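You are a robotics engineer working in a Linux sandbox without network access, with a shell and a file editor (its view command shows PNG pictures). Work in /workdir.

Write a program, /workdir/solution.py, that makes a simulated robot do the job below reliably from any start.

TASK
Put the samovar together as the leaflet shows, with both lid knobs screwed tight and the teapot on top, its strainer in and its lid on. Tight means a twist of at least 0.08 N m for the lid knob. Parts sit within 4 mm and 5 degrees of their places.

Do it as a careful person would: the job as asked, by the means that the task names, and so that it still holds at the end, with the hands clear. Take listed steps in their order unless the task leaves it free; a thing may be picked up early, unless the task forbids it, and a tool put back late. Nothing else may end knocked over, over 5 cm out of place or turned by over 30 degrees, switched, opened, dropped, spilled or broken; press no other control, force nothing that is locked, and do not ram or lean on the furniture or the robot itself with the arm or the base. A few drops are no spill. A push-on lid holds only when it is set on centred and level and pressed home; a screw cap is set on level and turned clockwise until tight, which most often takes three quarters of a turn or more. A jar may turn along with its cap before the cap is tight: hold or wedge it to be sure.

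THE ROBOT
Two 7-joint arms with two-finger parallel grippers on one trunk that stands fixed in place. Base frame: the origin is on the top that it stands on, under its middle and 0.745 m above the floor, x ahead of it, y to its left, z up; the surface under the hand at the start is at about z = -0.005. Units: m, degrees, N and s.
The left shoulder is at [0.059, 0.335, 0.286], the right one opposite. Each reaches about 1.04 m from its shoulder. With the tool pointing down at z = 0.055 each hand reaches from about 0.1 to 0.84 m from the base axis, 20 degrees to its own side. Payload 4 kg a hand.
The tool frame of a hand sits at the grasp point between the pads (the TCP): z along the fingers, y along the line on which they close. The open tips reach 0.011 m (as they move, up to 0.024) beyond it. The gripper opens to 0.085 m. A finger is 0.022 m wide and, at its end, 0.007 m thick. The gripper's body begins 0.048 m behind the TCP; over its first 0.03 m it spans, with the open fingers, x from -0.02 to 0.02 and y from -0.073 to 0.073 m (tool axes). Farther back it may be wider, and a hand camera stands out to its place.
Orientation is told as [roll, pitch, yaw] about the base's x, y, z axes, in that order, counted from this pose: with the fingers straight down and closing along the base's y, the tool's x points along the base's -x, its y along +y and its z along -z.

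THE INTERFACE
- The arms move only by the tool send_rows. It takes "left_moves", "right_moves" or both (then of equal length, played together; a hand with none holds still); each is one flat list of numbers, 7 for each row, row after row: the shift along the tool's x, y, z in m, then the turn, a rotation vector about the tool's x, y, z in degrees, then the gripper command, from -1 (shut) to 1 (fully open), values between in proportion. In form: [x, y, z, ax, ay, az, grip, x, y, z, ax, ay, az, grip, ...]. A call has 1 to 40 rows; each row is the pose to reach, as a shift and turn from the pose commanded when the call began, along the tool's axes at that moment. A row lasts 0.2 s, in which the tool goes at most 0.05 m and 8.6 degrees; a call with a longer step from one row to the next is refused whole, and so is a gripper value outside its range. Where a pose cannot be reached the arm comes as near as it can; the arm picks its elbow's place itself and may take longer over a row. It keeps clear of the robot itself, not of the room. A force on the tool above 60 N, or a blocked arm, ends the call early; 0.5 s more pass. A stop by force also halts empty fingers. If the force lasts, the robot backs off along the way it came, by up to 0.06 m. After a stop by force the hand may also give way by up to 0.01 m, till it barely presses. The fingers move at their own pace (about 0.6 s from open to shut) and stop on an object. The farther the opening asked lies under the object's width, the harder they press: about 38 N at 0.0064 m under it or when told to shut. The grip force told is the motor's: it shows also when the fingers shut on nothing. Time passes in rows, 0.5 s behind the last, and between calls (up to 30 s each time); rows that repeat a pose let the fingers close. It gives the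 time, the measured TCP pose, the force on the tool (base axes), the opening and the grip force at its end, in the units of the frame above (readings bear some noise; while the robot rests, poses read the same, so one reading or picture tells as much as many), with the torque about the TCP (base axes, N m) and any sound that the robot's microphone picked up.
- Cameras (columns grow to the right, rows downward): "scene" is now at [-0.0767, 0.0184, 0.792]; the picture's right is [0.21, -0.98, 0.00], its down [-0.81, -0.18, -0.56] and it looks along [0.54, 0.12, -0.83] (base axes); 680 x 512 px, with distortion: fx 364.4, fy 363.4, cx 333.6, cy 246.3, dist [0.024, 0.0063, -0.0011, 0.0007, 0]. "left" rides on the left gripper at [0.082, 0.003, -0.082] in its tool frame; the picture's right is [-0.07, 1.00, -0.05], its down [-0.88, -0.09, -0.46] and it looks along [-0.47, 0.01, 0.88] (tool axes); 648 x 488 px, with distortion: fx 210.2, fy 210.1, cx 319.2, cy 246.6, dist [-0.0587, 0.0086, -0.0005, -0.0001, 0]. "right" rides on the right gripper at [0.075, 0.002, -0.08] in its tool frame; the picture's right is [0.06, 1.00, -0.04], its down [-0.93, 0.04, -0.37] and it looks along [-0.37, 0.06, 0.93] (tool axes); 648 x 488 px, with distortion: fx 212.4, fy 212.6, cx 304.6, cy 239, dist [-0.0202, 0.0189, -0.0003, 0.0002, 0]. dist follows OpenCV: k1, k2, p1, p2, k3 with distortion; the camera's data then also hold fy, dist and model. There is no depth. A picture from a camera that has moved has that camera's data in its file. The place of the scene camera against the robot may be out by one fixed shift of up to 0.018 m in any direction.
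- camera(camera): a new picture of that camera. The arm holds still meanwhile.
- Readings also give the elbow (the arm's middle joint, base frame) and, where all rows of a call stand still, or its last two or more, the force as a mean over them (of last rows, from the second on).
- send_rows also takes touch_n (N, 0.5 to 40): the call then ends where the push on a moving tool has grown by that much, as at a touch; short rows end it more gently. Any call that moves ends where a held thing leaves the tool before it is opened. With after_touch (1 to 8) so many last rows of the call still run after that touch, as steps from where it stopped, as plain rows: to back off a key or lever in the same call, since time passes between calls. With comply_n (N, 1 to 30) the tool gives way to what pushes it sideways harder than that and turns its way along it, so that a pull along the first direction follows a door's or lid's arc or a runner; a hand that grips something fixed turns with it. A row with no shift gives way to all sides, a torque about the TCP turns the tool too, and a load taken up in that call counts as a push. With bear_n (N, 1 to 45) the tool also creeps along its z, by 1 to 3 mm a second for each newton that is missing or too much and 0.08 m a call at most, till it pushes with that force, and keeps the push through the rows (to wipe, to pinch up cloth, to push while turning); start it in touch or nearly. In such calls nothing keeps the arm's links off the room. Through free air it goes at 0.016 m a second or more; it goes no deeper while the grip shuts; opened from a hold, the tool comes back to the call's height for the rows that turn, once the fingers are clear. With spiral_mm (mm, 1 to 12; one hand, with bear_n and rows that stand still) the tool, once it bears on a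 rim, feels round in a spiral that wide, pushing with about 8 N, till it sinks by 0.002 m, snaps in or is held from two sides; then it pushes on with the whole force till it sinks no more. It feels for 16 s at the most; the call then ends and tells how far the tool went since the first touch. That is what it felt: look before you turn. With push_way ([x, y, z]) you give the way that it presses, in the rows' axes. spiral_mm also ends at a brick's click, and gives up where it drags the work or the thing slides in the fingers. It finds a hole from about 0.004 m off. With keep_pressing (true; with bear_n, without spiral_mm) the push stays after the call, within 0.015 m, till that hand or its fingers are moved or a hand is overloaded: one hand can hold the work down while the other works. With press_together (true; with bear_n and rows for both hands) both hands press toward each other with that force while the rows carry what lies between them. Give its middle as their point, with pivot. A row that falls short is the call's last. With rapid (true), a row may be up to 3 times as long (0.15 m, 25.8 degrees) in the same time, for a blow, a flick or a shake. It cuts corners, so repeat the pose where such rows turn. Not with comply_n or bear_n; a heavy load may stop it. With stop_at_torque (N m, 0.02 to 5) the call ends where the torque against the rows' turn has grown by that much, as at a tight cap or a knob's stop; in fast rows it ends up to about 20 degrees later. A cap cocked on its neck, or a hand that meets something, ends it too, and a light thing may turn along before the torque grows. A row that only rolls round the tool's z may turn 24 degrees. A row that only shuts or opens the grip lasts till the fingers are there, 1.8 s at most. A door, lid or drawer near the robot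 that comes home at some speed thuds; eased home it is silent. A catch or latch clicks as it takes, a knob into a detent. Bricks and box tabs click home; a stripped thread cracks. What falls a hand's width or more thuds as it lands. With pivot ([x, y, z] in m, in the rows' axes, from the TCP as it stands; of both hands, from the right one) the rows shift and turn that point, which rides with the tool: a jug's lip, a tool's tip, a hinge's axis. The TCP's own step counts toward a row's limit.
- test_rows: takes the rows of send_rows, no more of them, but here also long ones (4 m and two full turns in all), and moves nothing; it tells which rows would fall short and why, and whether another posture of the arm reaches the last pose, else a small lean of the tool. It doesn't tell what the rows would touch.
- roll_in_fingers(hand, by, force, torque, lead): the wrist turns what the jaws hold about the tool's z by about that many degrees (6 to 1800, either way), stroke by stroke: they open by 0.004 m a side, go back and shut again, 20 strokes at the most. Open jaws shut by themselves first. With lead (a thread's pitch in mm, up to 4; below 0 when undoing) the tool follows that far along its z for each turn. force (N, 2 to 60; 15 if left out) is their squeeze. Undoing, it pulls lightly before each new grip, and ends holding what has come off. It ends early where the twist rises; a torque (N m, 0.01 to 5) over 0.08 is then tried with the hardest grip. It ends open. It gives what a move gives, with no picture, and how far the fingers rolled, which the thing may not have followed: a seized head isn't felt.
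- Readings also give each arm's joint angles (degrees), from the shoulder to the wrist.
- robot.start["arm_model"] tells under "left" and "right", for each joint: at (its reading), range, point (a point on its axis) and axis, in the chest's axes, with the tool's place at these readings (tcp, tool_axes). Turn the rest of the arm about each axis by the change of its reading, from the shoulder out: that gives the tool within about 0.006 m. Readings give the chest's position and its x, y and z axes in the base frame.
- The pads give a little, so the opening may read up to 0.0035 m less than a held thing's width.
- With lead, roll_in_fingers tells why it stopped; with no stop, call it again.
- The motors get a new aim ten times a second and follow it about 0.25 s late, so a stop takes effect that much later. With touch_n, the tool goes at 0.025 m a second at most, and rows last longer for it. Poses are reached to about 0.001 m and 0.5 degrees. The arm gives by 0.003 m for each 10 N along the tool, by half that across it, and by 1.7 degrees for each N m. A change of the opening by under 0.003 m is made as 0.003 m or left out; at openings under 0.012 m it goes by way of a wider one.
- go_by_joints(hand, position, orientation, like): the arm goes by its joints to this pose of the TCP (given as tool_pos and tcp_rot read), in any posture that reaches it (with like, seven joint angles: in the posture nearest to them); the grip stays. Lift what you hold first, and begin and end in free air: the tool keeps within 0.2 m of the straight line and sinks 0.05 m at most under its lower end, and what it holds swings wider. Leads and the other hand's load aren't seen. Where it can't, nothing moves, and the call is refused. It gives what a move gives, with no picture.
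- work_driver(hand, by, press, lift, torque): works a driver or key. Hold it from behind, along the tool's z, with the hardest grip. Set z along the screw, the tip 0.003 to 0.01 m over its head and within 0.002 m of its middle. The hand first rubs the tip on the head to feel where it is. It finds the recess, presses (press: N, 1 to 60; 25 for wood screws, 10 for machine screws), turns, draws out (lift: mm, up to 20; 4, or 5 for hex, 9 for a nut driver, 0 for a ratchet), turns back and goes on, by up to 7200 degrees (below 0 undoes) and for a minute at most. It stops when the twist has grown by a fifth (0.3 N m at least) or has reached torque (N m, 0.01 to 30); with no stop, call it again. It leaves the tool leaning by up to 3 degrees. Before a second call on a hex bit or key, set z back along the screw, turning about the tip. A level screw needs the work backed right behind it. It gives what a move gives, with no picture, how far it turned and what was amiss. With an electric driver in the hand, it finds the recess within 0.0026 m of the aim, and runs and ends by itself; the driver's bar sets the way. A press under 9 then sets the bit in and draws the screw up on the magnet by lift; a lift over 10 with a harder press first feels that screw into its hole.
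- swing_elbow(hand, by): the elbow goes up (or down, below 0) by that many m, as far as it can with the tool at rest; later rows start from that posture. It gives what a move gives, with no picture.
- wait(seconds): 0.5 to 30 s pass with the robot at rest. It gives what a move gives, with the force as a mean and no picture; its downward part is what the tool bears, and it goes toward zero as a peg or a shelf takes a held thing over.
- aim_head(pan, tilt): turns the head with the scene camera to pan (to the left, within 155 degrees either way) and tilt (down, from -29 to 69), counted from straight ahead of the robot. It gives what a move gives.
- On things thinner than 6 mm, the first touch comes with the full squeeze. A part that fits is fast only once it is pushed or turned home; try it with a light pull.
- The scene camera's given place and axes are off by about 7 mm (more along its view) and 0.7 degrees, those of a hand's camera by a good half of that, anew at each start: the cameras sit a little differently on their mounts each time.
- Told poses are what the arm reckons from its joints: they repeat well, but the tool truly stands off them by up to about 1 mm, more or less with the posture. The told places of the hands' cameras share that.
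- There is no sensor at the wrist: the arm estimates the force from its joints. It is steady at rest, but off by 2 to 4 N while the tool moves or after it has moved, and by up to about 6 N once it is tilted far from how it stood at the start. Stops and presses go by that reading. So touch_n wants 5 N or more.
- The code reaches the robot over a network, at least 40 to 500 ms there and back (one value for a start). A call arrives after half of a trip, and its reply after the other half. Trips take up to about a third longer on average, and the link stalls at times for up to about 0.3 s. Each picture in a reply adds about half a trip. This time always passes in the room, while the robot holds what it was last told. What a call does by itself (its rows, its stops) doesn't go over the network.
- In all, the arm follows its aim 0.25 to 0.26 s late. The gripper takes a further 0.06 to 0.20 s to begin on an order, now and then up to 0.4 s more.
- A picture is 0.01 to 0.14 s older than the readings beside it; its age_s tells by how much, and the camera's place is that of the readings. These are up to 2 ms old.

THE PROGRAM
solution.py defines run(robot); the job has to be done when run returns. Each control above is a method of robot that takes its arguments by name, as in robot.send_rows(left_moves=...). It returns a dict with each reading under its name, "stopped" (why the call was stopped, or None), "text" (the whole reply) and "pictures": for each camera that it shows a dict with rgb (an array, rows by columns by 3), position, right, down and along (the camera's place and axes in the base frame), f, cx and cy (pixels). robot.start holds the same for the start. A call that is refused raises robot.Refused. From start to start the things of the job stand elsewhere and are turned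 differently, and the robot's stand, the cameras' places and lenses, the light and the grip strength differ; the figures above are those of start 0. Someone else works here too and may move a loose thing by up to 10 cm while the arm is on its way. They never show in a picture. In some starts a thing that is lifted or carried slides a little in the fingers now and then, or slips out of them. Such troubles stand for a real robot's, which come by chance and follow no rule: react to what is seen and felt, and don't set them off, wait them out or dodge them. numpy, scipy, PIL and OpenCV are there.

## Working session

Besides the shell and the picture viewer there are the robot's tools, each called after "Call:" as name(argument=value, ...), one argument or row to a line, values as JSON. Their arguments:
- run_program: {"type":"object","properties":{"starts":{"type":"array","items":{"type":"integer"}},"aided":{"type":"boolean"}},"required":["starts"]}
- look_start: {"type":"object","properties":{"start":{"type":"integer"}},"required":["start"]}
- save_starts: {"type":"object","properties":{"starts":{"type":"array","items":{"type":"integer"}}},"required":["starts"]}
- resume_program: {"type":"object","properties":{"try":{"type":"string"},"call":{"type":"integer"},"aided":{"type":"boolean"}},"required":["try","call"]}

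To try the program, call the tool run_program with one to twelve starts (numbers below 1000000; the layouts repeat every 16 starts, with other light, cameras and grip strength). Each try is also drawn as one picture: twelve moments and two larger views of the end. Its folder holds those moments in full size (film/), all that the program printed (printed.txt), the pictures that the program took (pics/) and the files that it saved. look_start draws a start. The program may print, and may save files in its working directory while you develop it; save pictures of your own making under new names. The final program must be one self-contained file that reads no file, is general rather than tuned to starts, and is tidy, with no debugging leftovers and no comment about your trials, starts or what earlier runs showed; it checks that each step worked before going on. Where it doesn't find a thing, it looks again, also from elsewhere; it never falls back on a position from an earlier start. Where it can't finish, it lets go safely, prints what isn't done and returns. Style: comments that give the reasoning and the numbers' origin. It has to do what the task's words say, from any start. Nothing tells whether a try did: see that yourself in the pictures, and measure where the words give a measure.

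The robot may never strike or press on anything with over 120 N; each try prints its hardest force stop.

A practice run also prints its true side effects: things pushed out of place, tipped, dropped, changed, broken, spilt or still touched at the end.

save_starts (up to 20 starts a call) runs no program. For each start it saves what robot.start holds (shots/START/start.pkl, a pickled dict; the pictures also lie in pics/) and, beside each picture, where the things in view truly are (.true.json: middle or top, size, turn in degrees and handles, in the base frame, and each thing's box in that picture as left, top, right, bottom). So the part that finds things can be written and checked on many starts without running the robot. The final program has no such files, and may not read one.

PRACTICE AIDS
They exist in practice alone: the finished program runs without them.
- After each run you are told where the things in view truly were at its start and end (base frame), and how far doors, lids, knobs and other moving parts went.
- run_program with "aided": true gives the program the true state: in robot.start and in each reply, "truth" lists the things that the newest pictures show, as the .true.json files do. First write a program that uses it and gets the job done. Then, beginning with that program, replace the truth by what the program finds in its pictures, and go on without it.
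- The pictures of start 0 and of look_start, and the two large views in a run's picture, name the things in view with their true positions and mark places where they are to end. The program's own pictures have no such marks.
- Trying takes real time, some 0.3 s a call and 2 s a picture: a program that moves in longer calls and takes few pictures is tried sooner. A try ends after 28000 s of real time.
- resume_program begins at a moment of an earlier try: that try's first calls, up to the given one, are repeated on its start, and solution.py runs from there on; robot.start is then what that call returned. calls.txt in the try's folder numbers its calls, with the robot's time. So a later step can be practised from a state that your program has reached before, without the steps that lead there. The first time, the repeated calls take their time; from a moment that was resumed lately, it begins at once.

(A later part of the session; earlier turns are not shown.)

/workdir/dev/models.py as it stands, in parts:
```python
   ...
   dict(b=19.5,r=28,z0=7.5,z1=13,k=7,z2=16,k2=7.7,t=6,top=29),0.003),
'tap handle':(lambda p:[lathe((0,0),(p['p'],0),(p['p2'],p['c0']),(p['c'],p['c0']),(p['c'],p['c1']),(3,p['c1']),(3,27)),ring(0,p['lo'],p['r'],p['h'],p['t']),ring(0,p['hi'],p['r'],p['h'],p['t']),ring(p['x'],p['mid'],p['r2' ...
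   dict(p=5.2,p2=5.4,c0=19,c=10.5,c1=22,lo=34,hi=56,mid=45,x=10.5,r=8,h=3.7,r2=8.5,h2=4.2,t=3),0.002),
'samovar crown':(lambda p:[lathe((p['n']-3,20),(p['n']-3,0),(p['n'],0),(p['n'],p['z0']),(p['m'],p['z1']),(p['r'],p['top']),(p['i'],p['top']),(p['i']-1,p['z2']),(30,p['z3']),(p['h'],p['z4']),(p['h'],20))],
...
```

View /workdir/tmp/a.png

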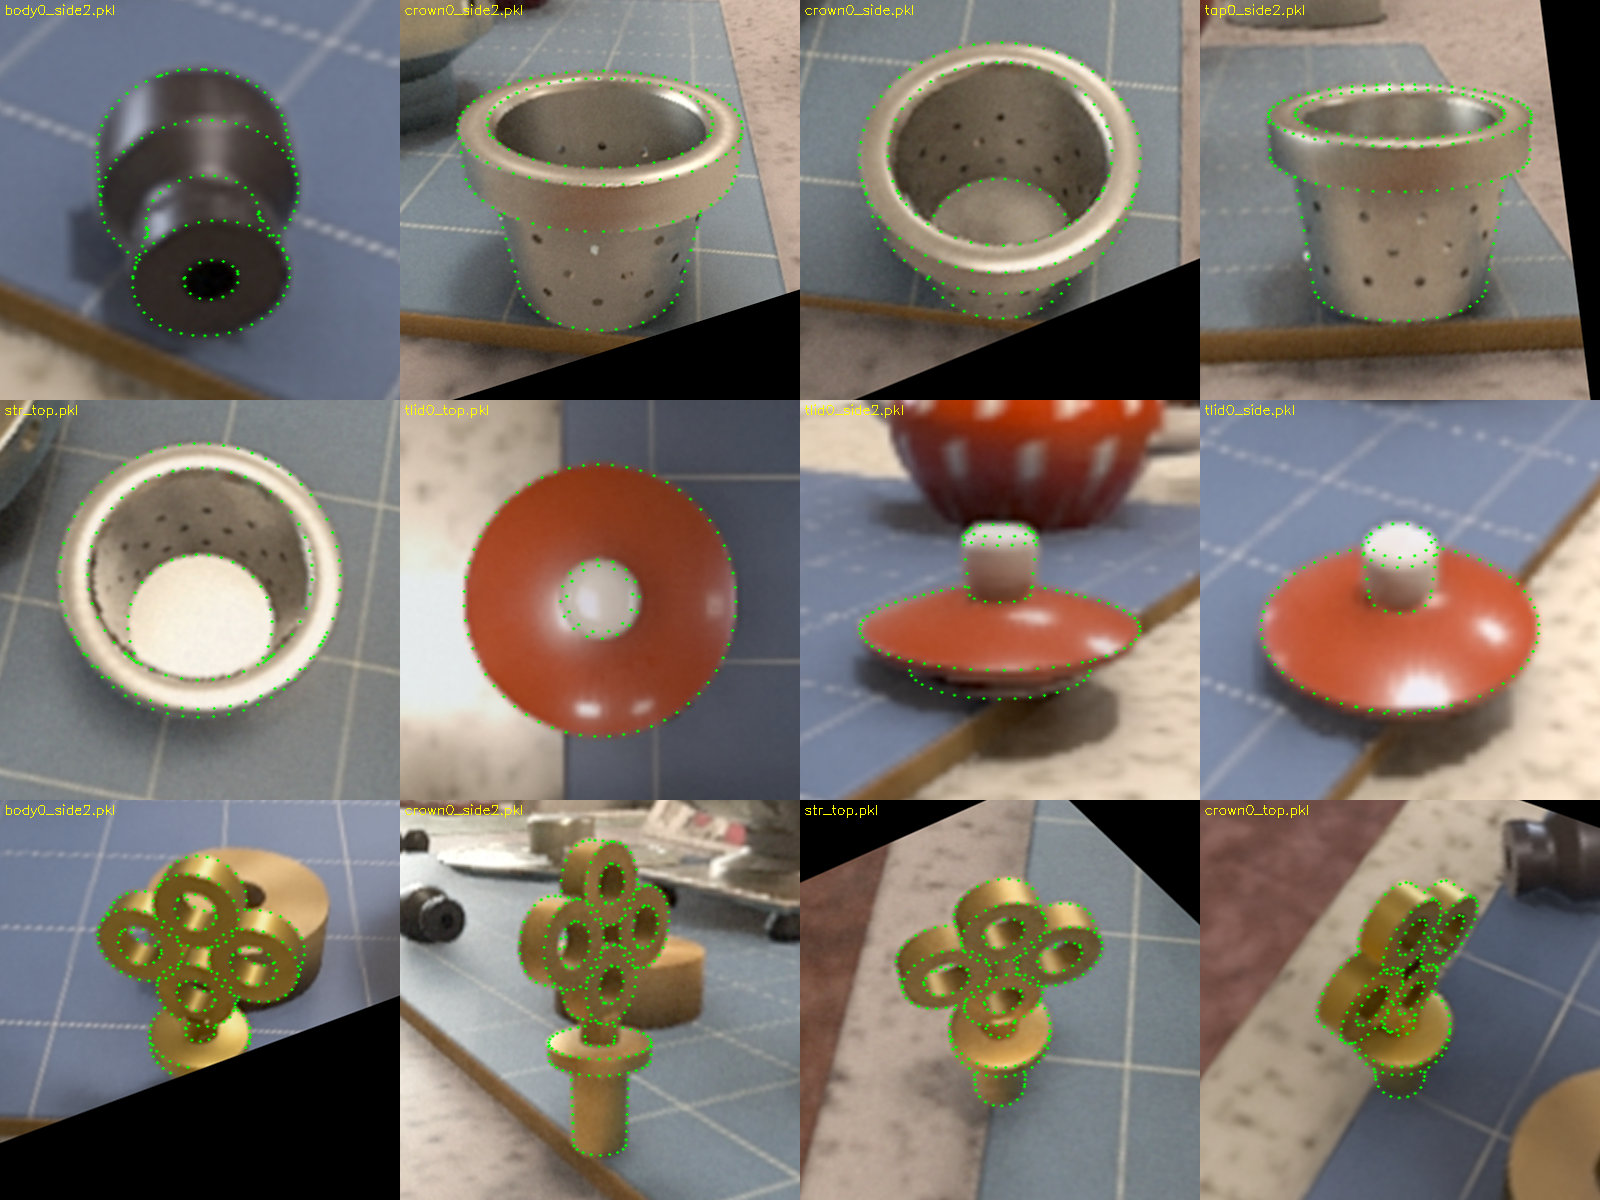

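```bash
cd /workdir && sed -i "s/ring(0,p\['lo'\],p\['r'\],p\['h'\],p\['t'\])/ring(0,p['lo'],p['r0'],p['h0'],p['t'])/; s/r2=8.5,h2=4.2,t=3/r2=8.5,h2=4.2,t=3,r0=6.5,h0=3/" dev/models.py && python3 dev/mfit.py "[('lid knob',.05,['hd'],.3),('tap handle',.08,[],.24)]" 4 400; python3 dev/mfit.py "[('samovar crown',.125,[],.27),('dotted teapot',.18,[],.33),('samovar lid',.21,[],.4),('samovar body',.33,[],.4)]" 4 400
```

```text
lid knob {'hd': 8.0, 'h': 3.1, 'f': 9.2, 'fz': 2.0, 'w': 7.8, 'w0': 8.2, 'w1': 8.2, 'r': 12.4, 'z0': 15.2, 'z1': 25.1, 't': 9.9, 'top': 28.0} 
 [[0.6, -0.3, -0.3, -0.8], [-0.0, 0.3, -0.2, -0.1], [0.5, 1.1, -0.2, -0.9], [1.2, -0.1, -0.1, -0.4]] 0.21351558643274196 [7, 1, 4, 1]
tap handle {'p': 5.6, 'p2': 6.0, 'c0': 19.0, 'c': 10.4, 'c1': 22.5, 'lo': 34.9, 'hi': 54.8, 'mid': 44.9, 'x': 11.0, 'r': 8.0, 'h': 3.8, 'r2': 8.4, 'h2': 4.3, 't': 3.0, 'r0': 7.9, 'h0': 3.8} 
 [[0.4, 0.3, 0.5, 0.4], [0.8, 0.5, 0.4, 0.2], [0.7, -1.5, 0.8, -0.0]] 0.24195723766683253 [7, 5, 1]
samovar crown {'n': 27.9, 'z0': 17.6, 'm': 45.8, 'z1': 30.6, 'r': 46.1, 'top': 49.5, 'i': 43.6, 'z2': 35.6, 'z3': 28.1, 'h': 20.1, 'z4': 33.4} 
 [[0.4, 0.5, -0.3, -0.3], [-0.5, -0.5, -0.6, -0.1], [0.0, -1.3, 0.6, 0.0]] 0.381326003457511 [7, 4, 1]
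dotted teapot {'b': 28.6, 'r1': 35.5, 'r2': 41.9, 'r3': 45.7, 'r4': 44.6, 'r5': 39.3, 'n': 27.4, 'z0': 62.2, 'top': 71.6, 'i': 24.9, 's0': 27.6, 's1x': 58.5, 's1z': 39.2, 's1r': 7.1, 's2x': 74.4, 's2z': 66.3, 's2r': 3.6, 'h0': 53.5, 'hr': 3.9, 'h1x': -63.3, 'h1z': 60.1, 'h2x': -73.6, 'h2z': 45.7, 'h3x': -62.7, 'h3z': 21.6, 'h4': 17.1} 
 [[-0.4, 0.6, -0.2, -0.5], [1.2, 0.8, 0.0, -0.1]] 0.4222428627762373 [1, 2]
samovar lid {'r': 88.0, 'z0': 9.0, 'm': 76.0, 'z1': 10.0, 'c': 24.0, 'z2': 10.1, 'top': 36.0, 's': 62.0, 'sr': 2.5, 'sz': 21.0} 
 [] 0.0 []
samovar body {'n': 35.6, 'z0': 44.7, 'r1': 68.3, 'r2': 74.2, 'r3': 82.1, 'r4': 84.0, 'z1': 156.3, 'r': 86.6, 'top': 160.1, 'i': 82.1, 'hx': 110.4, 'hy': 28.4, 'hz': 150.9, 'hr': 7.6, 'k0': 63.8, 'k': 10.9, 'k1': 92.3, 'ki': 8.3, 'ky': -121.3, 'tz': 78.5, 'tr': 6.2, 'sr': 4.1, 's1y': -147.2, 's1z': 75.6, 's2y': -152.9, 's2z': 55.3} 
 [[0.9, -1.3, -0.8, 0.5], [-0.6, 0.3, -0.3, -0.4], [-0.6, -0.0, -1.0, -0.6]] 0.43669551486901054 [9, 8, 3]
```

View /workdir/tmp/a.png

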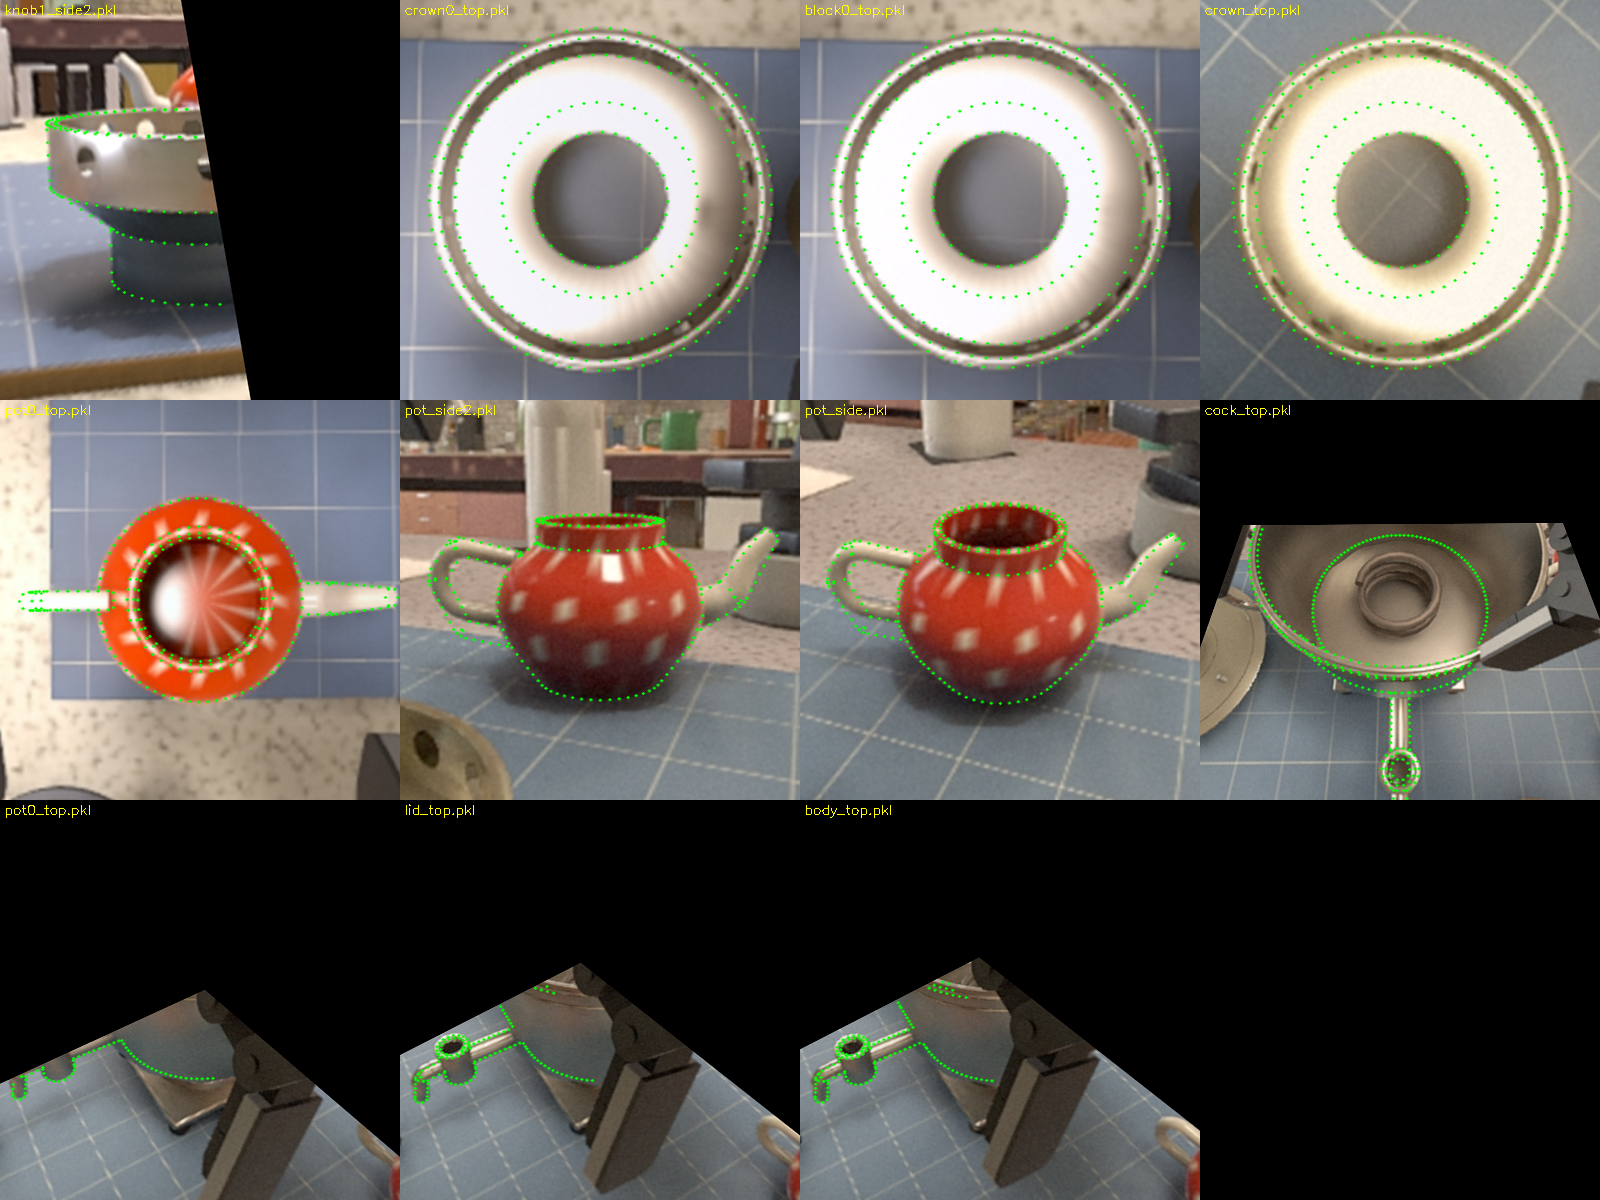

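```bash
cd /workdir && ls . src dev data runs && cat src/10_geometry.py src/20_shapes.py
```

```text
.:
data
dev
pics
runs
shots
solution.py
src
start0
tmp

data:
cal0.pkl
cal1.pkl
cal10.pkl
cal11.pkl
cal12.pkl
cal13.pkl
cal14.pkl
cal15.pkl
cal2.pkl
cal3.pkl
cal4.pkl
cal5.pkl
cal6.pkl
cal7.pkl
cal8.pkl
cal9.pkl
par.json
s0
s1
s10
s11
s12
s13
s14
s15
s2
s3
s4
s5
s6
s7
s8
s9

dev:
base.py
e1.py
e2.py
e3.py
e4.py
e5.py
e6.py
e7.py
e8.py
fake.py
kin_test.py
lab.py
mfit.py
models.py
tmp_parts.py
tools.py

runs:
002_start2
003_start2
004_start1
004_start12
006_start12
007_start14
008_start14
009_start14
010_start14
011_start14
012_start14
013_start14
014_start14
015_start14
016_start0
016_start1
016_start10
016_start11
016_start2
016_start3
016_start4
016_start5
016_start6
016_start7
016_start8
016_start9
017_start12
017_start13
017_start14
017_start15
018_start11
019_start11

src:
10_geometry.py
20_shapes.py
30_arm.py
40_views.py
import functools
import itertools
import math

import cv2
import numpy as np
from scipy import ndimage
from scipy.optimize import least_squares
from scipy.spatial.transform import Rotation


class Trouble(Exception):
    """A step did not go as planned; the text says what was seen or felt."""


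# --------------------------------------------------------------------------------------
# Geometry. Lengths are in m, angles in degrees, and a pose is a 4 x 4 matrix.
# --------------------------------------------------------------------------------------

UP = np.array([0.0, 0.0, 1.0])
FINGERS_DOWN = np.diag([-1.0, 1.0, -1.0, 1.0])  # the tool at roll, pitch and yaw 0


def unit(v):
    return np.asarray(v, float) / (np.linalg.norm(v, axis=-1, keepdims=True) + 1e-12)


def wrap(angle, period=360.0):
    return (angle + period / 2) % period - period / 2


def heading(v):
    return math.degrees(math.atan2(v[1], v[0]))


def angle_between(a, b):
    return math.degrees(math.acos(np.clip(unit(a) @ unit(b), -1, 1)))


def shift(x=0.0, y=0.0, z=0.0):
    pose = np.eye(4)
    pose[:3, 3] = x, y, z
    return pose


def turn(x=0.0, y=0.0, z=0.0):
    """The turn by a rotation vector."""
    pose = np.eye(4)
    pose[:3, :3] = cv2.Rodrigues(np.radians([x, y, z]))[0]
    return pose


def turn_of(pose):
    return Rotation.from_matrix(pose[:3, :3]).as_rotvec(degrees=True)


def inverse(pose):
    out = np.eye(4)
    out[:3, :3] = pose[:3, :3].T
    out[:3, 3] = -pose[:3, :3].T @ pose[:3, 3]
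    return out


def carry(pose, points):
    return np.asarray(points, float) @ pose[:3, :3].T + pose[:3, 3]


def moved_to(pose, place):
    out = pose.copy()
    out[:3, 3] = place
    return out


def swing(a, b):
    """The shortest turn that takes direction a to direction b."""
    axis = np.cross(a, b)
    if np.linalg.norm(axis) < 1e-9:
        axis = np.cross(a, np.eye(3)[np.argmin(np.abs(a))])
    return turn(*unit(axis) * angle_between(a, b))


def distance(a, b):
    return float(np.linalg.norm(a[:3, 3] - b[:3, 3]))


def angle_apart(a, b):
    return math.degrees(math.acos(np.clip((np.sum(a[:3, :3] * b[:3, :3]) - 1) / 2, -1, 1)))


def tilt_of(pose):
    return angle_between(pose[:3, 2], UP)


def circle(radius, z=0.0, count=24):
    a = np.arange(count) * 2 * np.pi / count
    return np.stack([radius * np.cos(a), radius * np.sin(a), np.full(count, z)], 1)


def between(a, b, step, step_turn=7.5):
    """Poses from a (left out) to b, in steps no longer than those given."""
    rotation = turn_of(inverse(a) @ b)
    count = max(1, math.ceil(max(distance(a, b) / step, np.linalg.norm(rotation) / step_turn)))
    return [moved_to(a @ turn(*rotation * s), a[:3, 3] * (1 - s) + b[:3, 3] * s)
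            for s in np.arange(1, count + 1) / count]


class Solids:
    """Boxes and cylinders that the hands and their loads keep away from."""

    def __init__(self, solids):
        self.into = np.array([inverse(pose) for pose, _, _ in solids], np.float32)
        self.half = np.array([half for _, half, _ in solids], np.float32)
        self.round = np.array([is_round for _, _, is_round in solids])

    def gaps(self, points, which=slice(None)):
        into, half = self.into[which], self.half[which, None]
        local = points.astype(np.float32) @ into[:, :3, :3].transpose(0, 2, 1) + into[:, None, :3, 3]
        out = np.abs(local) - half
        is_round = self.round[which]
        out[is_round, :, 0] = np.hypot(local[is_round, :, 0], local[is_round, :, 1]) - half[is_round, :, 0]
        out[is_round, :, 1] = -1
        return np.linalg.norm(np.maximum(out, 0), axis=2) + np.minimum(out.max(2), 0)

    def gap(self, points):
        """The least distance from the points to any solid (below 0: inside); exact up to 6 cm."""
        middle = points.mean(0, keepdims=True)
        near = self.gaps(middle)[:, 0] < np.linalg.norm(points - middle, axis=1).max() + 0.06
        return min(0.06, float(self.gaps(points, near).min())) if near.any() else 0.06


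def box(x, y, z):
    """A box, given by its two bounds along each axis."""
    bounds = np.array([x, y, z], float)
    return shift(*bounds.mean(1)), np.abs(bounds[:, 1] - bounds[:, 0]) / 2, False


def cylinder(radius, z0, z1, x=0.0, y=0.0):
    return shift(x, y, (z0 + z1) / 2), np.array([radius, radius, abs(z1 - z0) / 2]), True


def placed(pose, solids):
    return [(pose @ own, half, is_round) for own, half, is_round in solids]


def skin(solids, spacing):
    """Points on the surfaces of solids."""
    points = []
    for pose, half, is_round in solids:
        ticks = [np.linspace(-h, h, math.ceil(2 * h / spacing) + 1) for h in half]
        if is_round:
            count = max(8, math.ceil(2 * np.pi * half[0] / spacing))
            local = np.vstack([circle(half[0], z, count) for z in ticks[2]])
        else:
            local = np.stack(np.meshgrid(*ticks), -1).reshape(-1, 3)
            local = local[(np.abs(local) >= half - 1e-9).any(1)]
        points.append(carry(pose, local))
    return np.vstack(points)




# --------------------------------------------------------------------------------------
# The parts. Their measures are read from close pictures, with the board's grid as the rule.
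# --------------------------------------------------------------------------------------

def lathe(*profile, pose=shift()):
    """A turned shape: (radius, height) in mm, from the underside outward, up and in again."""
    return pose, np.array(profile) / 1000


def rod(*stops):
    """Round bars that join stops, each given as x, y, z and radius in mm."""
    lathes = []
    for (*a, radius_a), (*b, radius_b) in zip(stops, stops[1:]):
        length = math.dist(a, b)
        lathes.append(lathe((0, 0), (radius_a, 0), (radius_b, length), (0, length),
                            pose=shift(*np.divide(a, 1000)) @ swing(UP, np.subtract(b, a))))
    return lathes


class Shape:
    """What a thing looks like: the edges that its turned shapes show from a given place."""

    def __init__(self, lathes, spacing):
        cones, corners, walls = [], [], []
        for pose, profile in lathes:
            axes = pose[:3, :3]
            normals = unit(np.diff(profile, axis=0)[:, ::-1] * [1, -1])
            for a, b, normal in zip(profile, profile[1:], normals):
                height = b[1] - a[1] or 1e-5
                cones.append([*carry(pose, a[1] * UP), *axes[:, 2] * np.sign(height), abs(height), a[0], b[0]])
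                count = round(math.dist(a, b) / spacing)
                for s in (np.arange(count) + 0.5) / max(count, 1):
                    radius, z = a + (b - a) * s
                    if abs(normal[0]) > 0.05:
                        walls.append([*carry(pose, z * UP), *axes[:, 2], radius, *normal])
            for (radius, z), before, after in zip(profile[1:], normals, normals[1:]):
                out = circle(1, 0, math.ceil(2 * np.pi * radius / spacing)) @ axes.T
                corners.append(np.hstack([carry(pose, z * UP) + radius * out, np.cross(axes[:, 2], out)]
                                         + [n[0] * out + n[1] * axes[:, 2] for n in (before, after)]))
        self.cones, self.corners, self.walls = np.array(cones), np.vstack(corners), np.array(walls)

    def hides(self, points, eye):
        """Which points lie behind the shape; all in its own frame."""
        foot, axis, (height, r0, r1) = self.cones[:, :3], self.cones[:, 3:6], self.cones[:, 6:].T
        slope, ways, start = (r1 - r0) / height, points - eye, eye - foot
        level, climb = (start * axis).sum(1), ways @ axis.T
        radius = r0 + slope * level
        # A ray meets a cone where a t^2 + 2 b t + c = 0; t is 1 at the point.
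        a = (ways ** 2).sum(1, keepdims=True) - climb ** 2 * (1 + slope ** 2)
        b = ways @ start.T - climb * (level + slope * radius)
        c = (start ** 2).sum(1) - level ** 2 - radius ** 2
        hidden = np.zeros(len(points), bool)
        with np.errstate(invalid="ignore", divide="ignore"):
            root = np.sqrt(b * b - a * c)
            for t in ((-b - root) / a, (-b + root) / a):
                hidden |= ((t > 0) & (t < 1) & (np.abs(level + t * climb - height / 2) <= height / 2)).any(1)
        return hidden

    def edges(self, eye):
        """Points on the outlines and sharp corners seen from `eye`, and the edges' directions there."""
        place, tangent, before, after = np.split(self.corners, 4, axis=1)
        faces = [((eye - place) * normal).sum(1) > 0 for normal in (before, after)]
        sharp = (before * after).sum(1) < 0.7
        kept = (faces[0] != faces[1]) | (faces[0] & sharp)
        found = [(place[kept], tangent[kept], unit(before + after)[kept])]
        middle, axis, radius, outward, upward = np.split(self.walls, [3, 6, 7, 8], axis=1)
        above = ((eye - middle) * axis).sum(1, keepdims=True)
        aside = eye - middle - above * axis
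        grazing = (radius - upward * above / outward) / (np.linalg.norm(aside, axis=1, keepdims=True) + 1e-9)
        kept = np.abs(grazing[:, 0]) < 1
        for side in (-1, 1):
            out = grazing * unit(aside) + side * np.sqrt(np.abs(1 - grazing ** 2)) * np.cross(axis, unit(aside))
            found.append(((middle + radius * out)[kept], (outward * axis - upward * out)[kept],
                          (outward * out + upward * axis)[kept]))
        points, tangents, normals = map(np.vstack, zip(*found))
        seen = ~self.hides(points + 0.0003 * normals, eye)
        return points[seen], tangents[seen]
```

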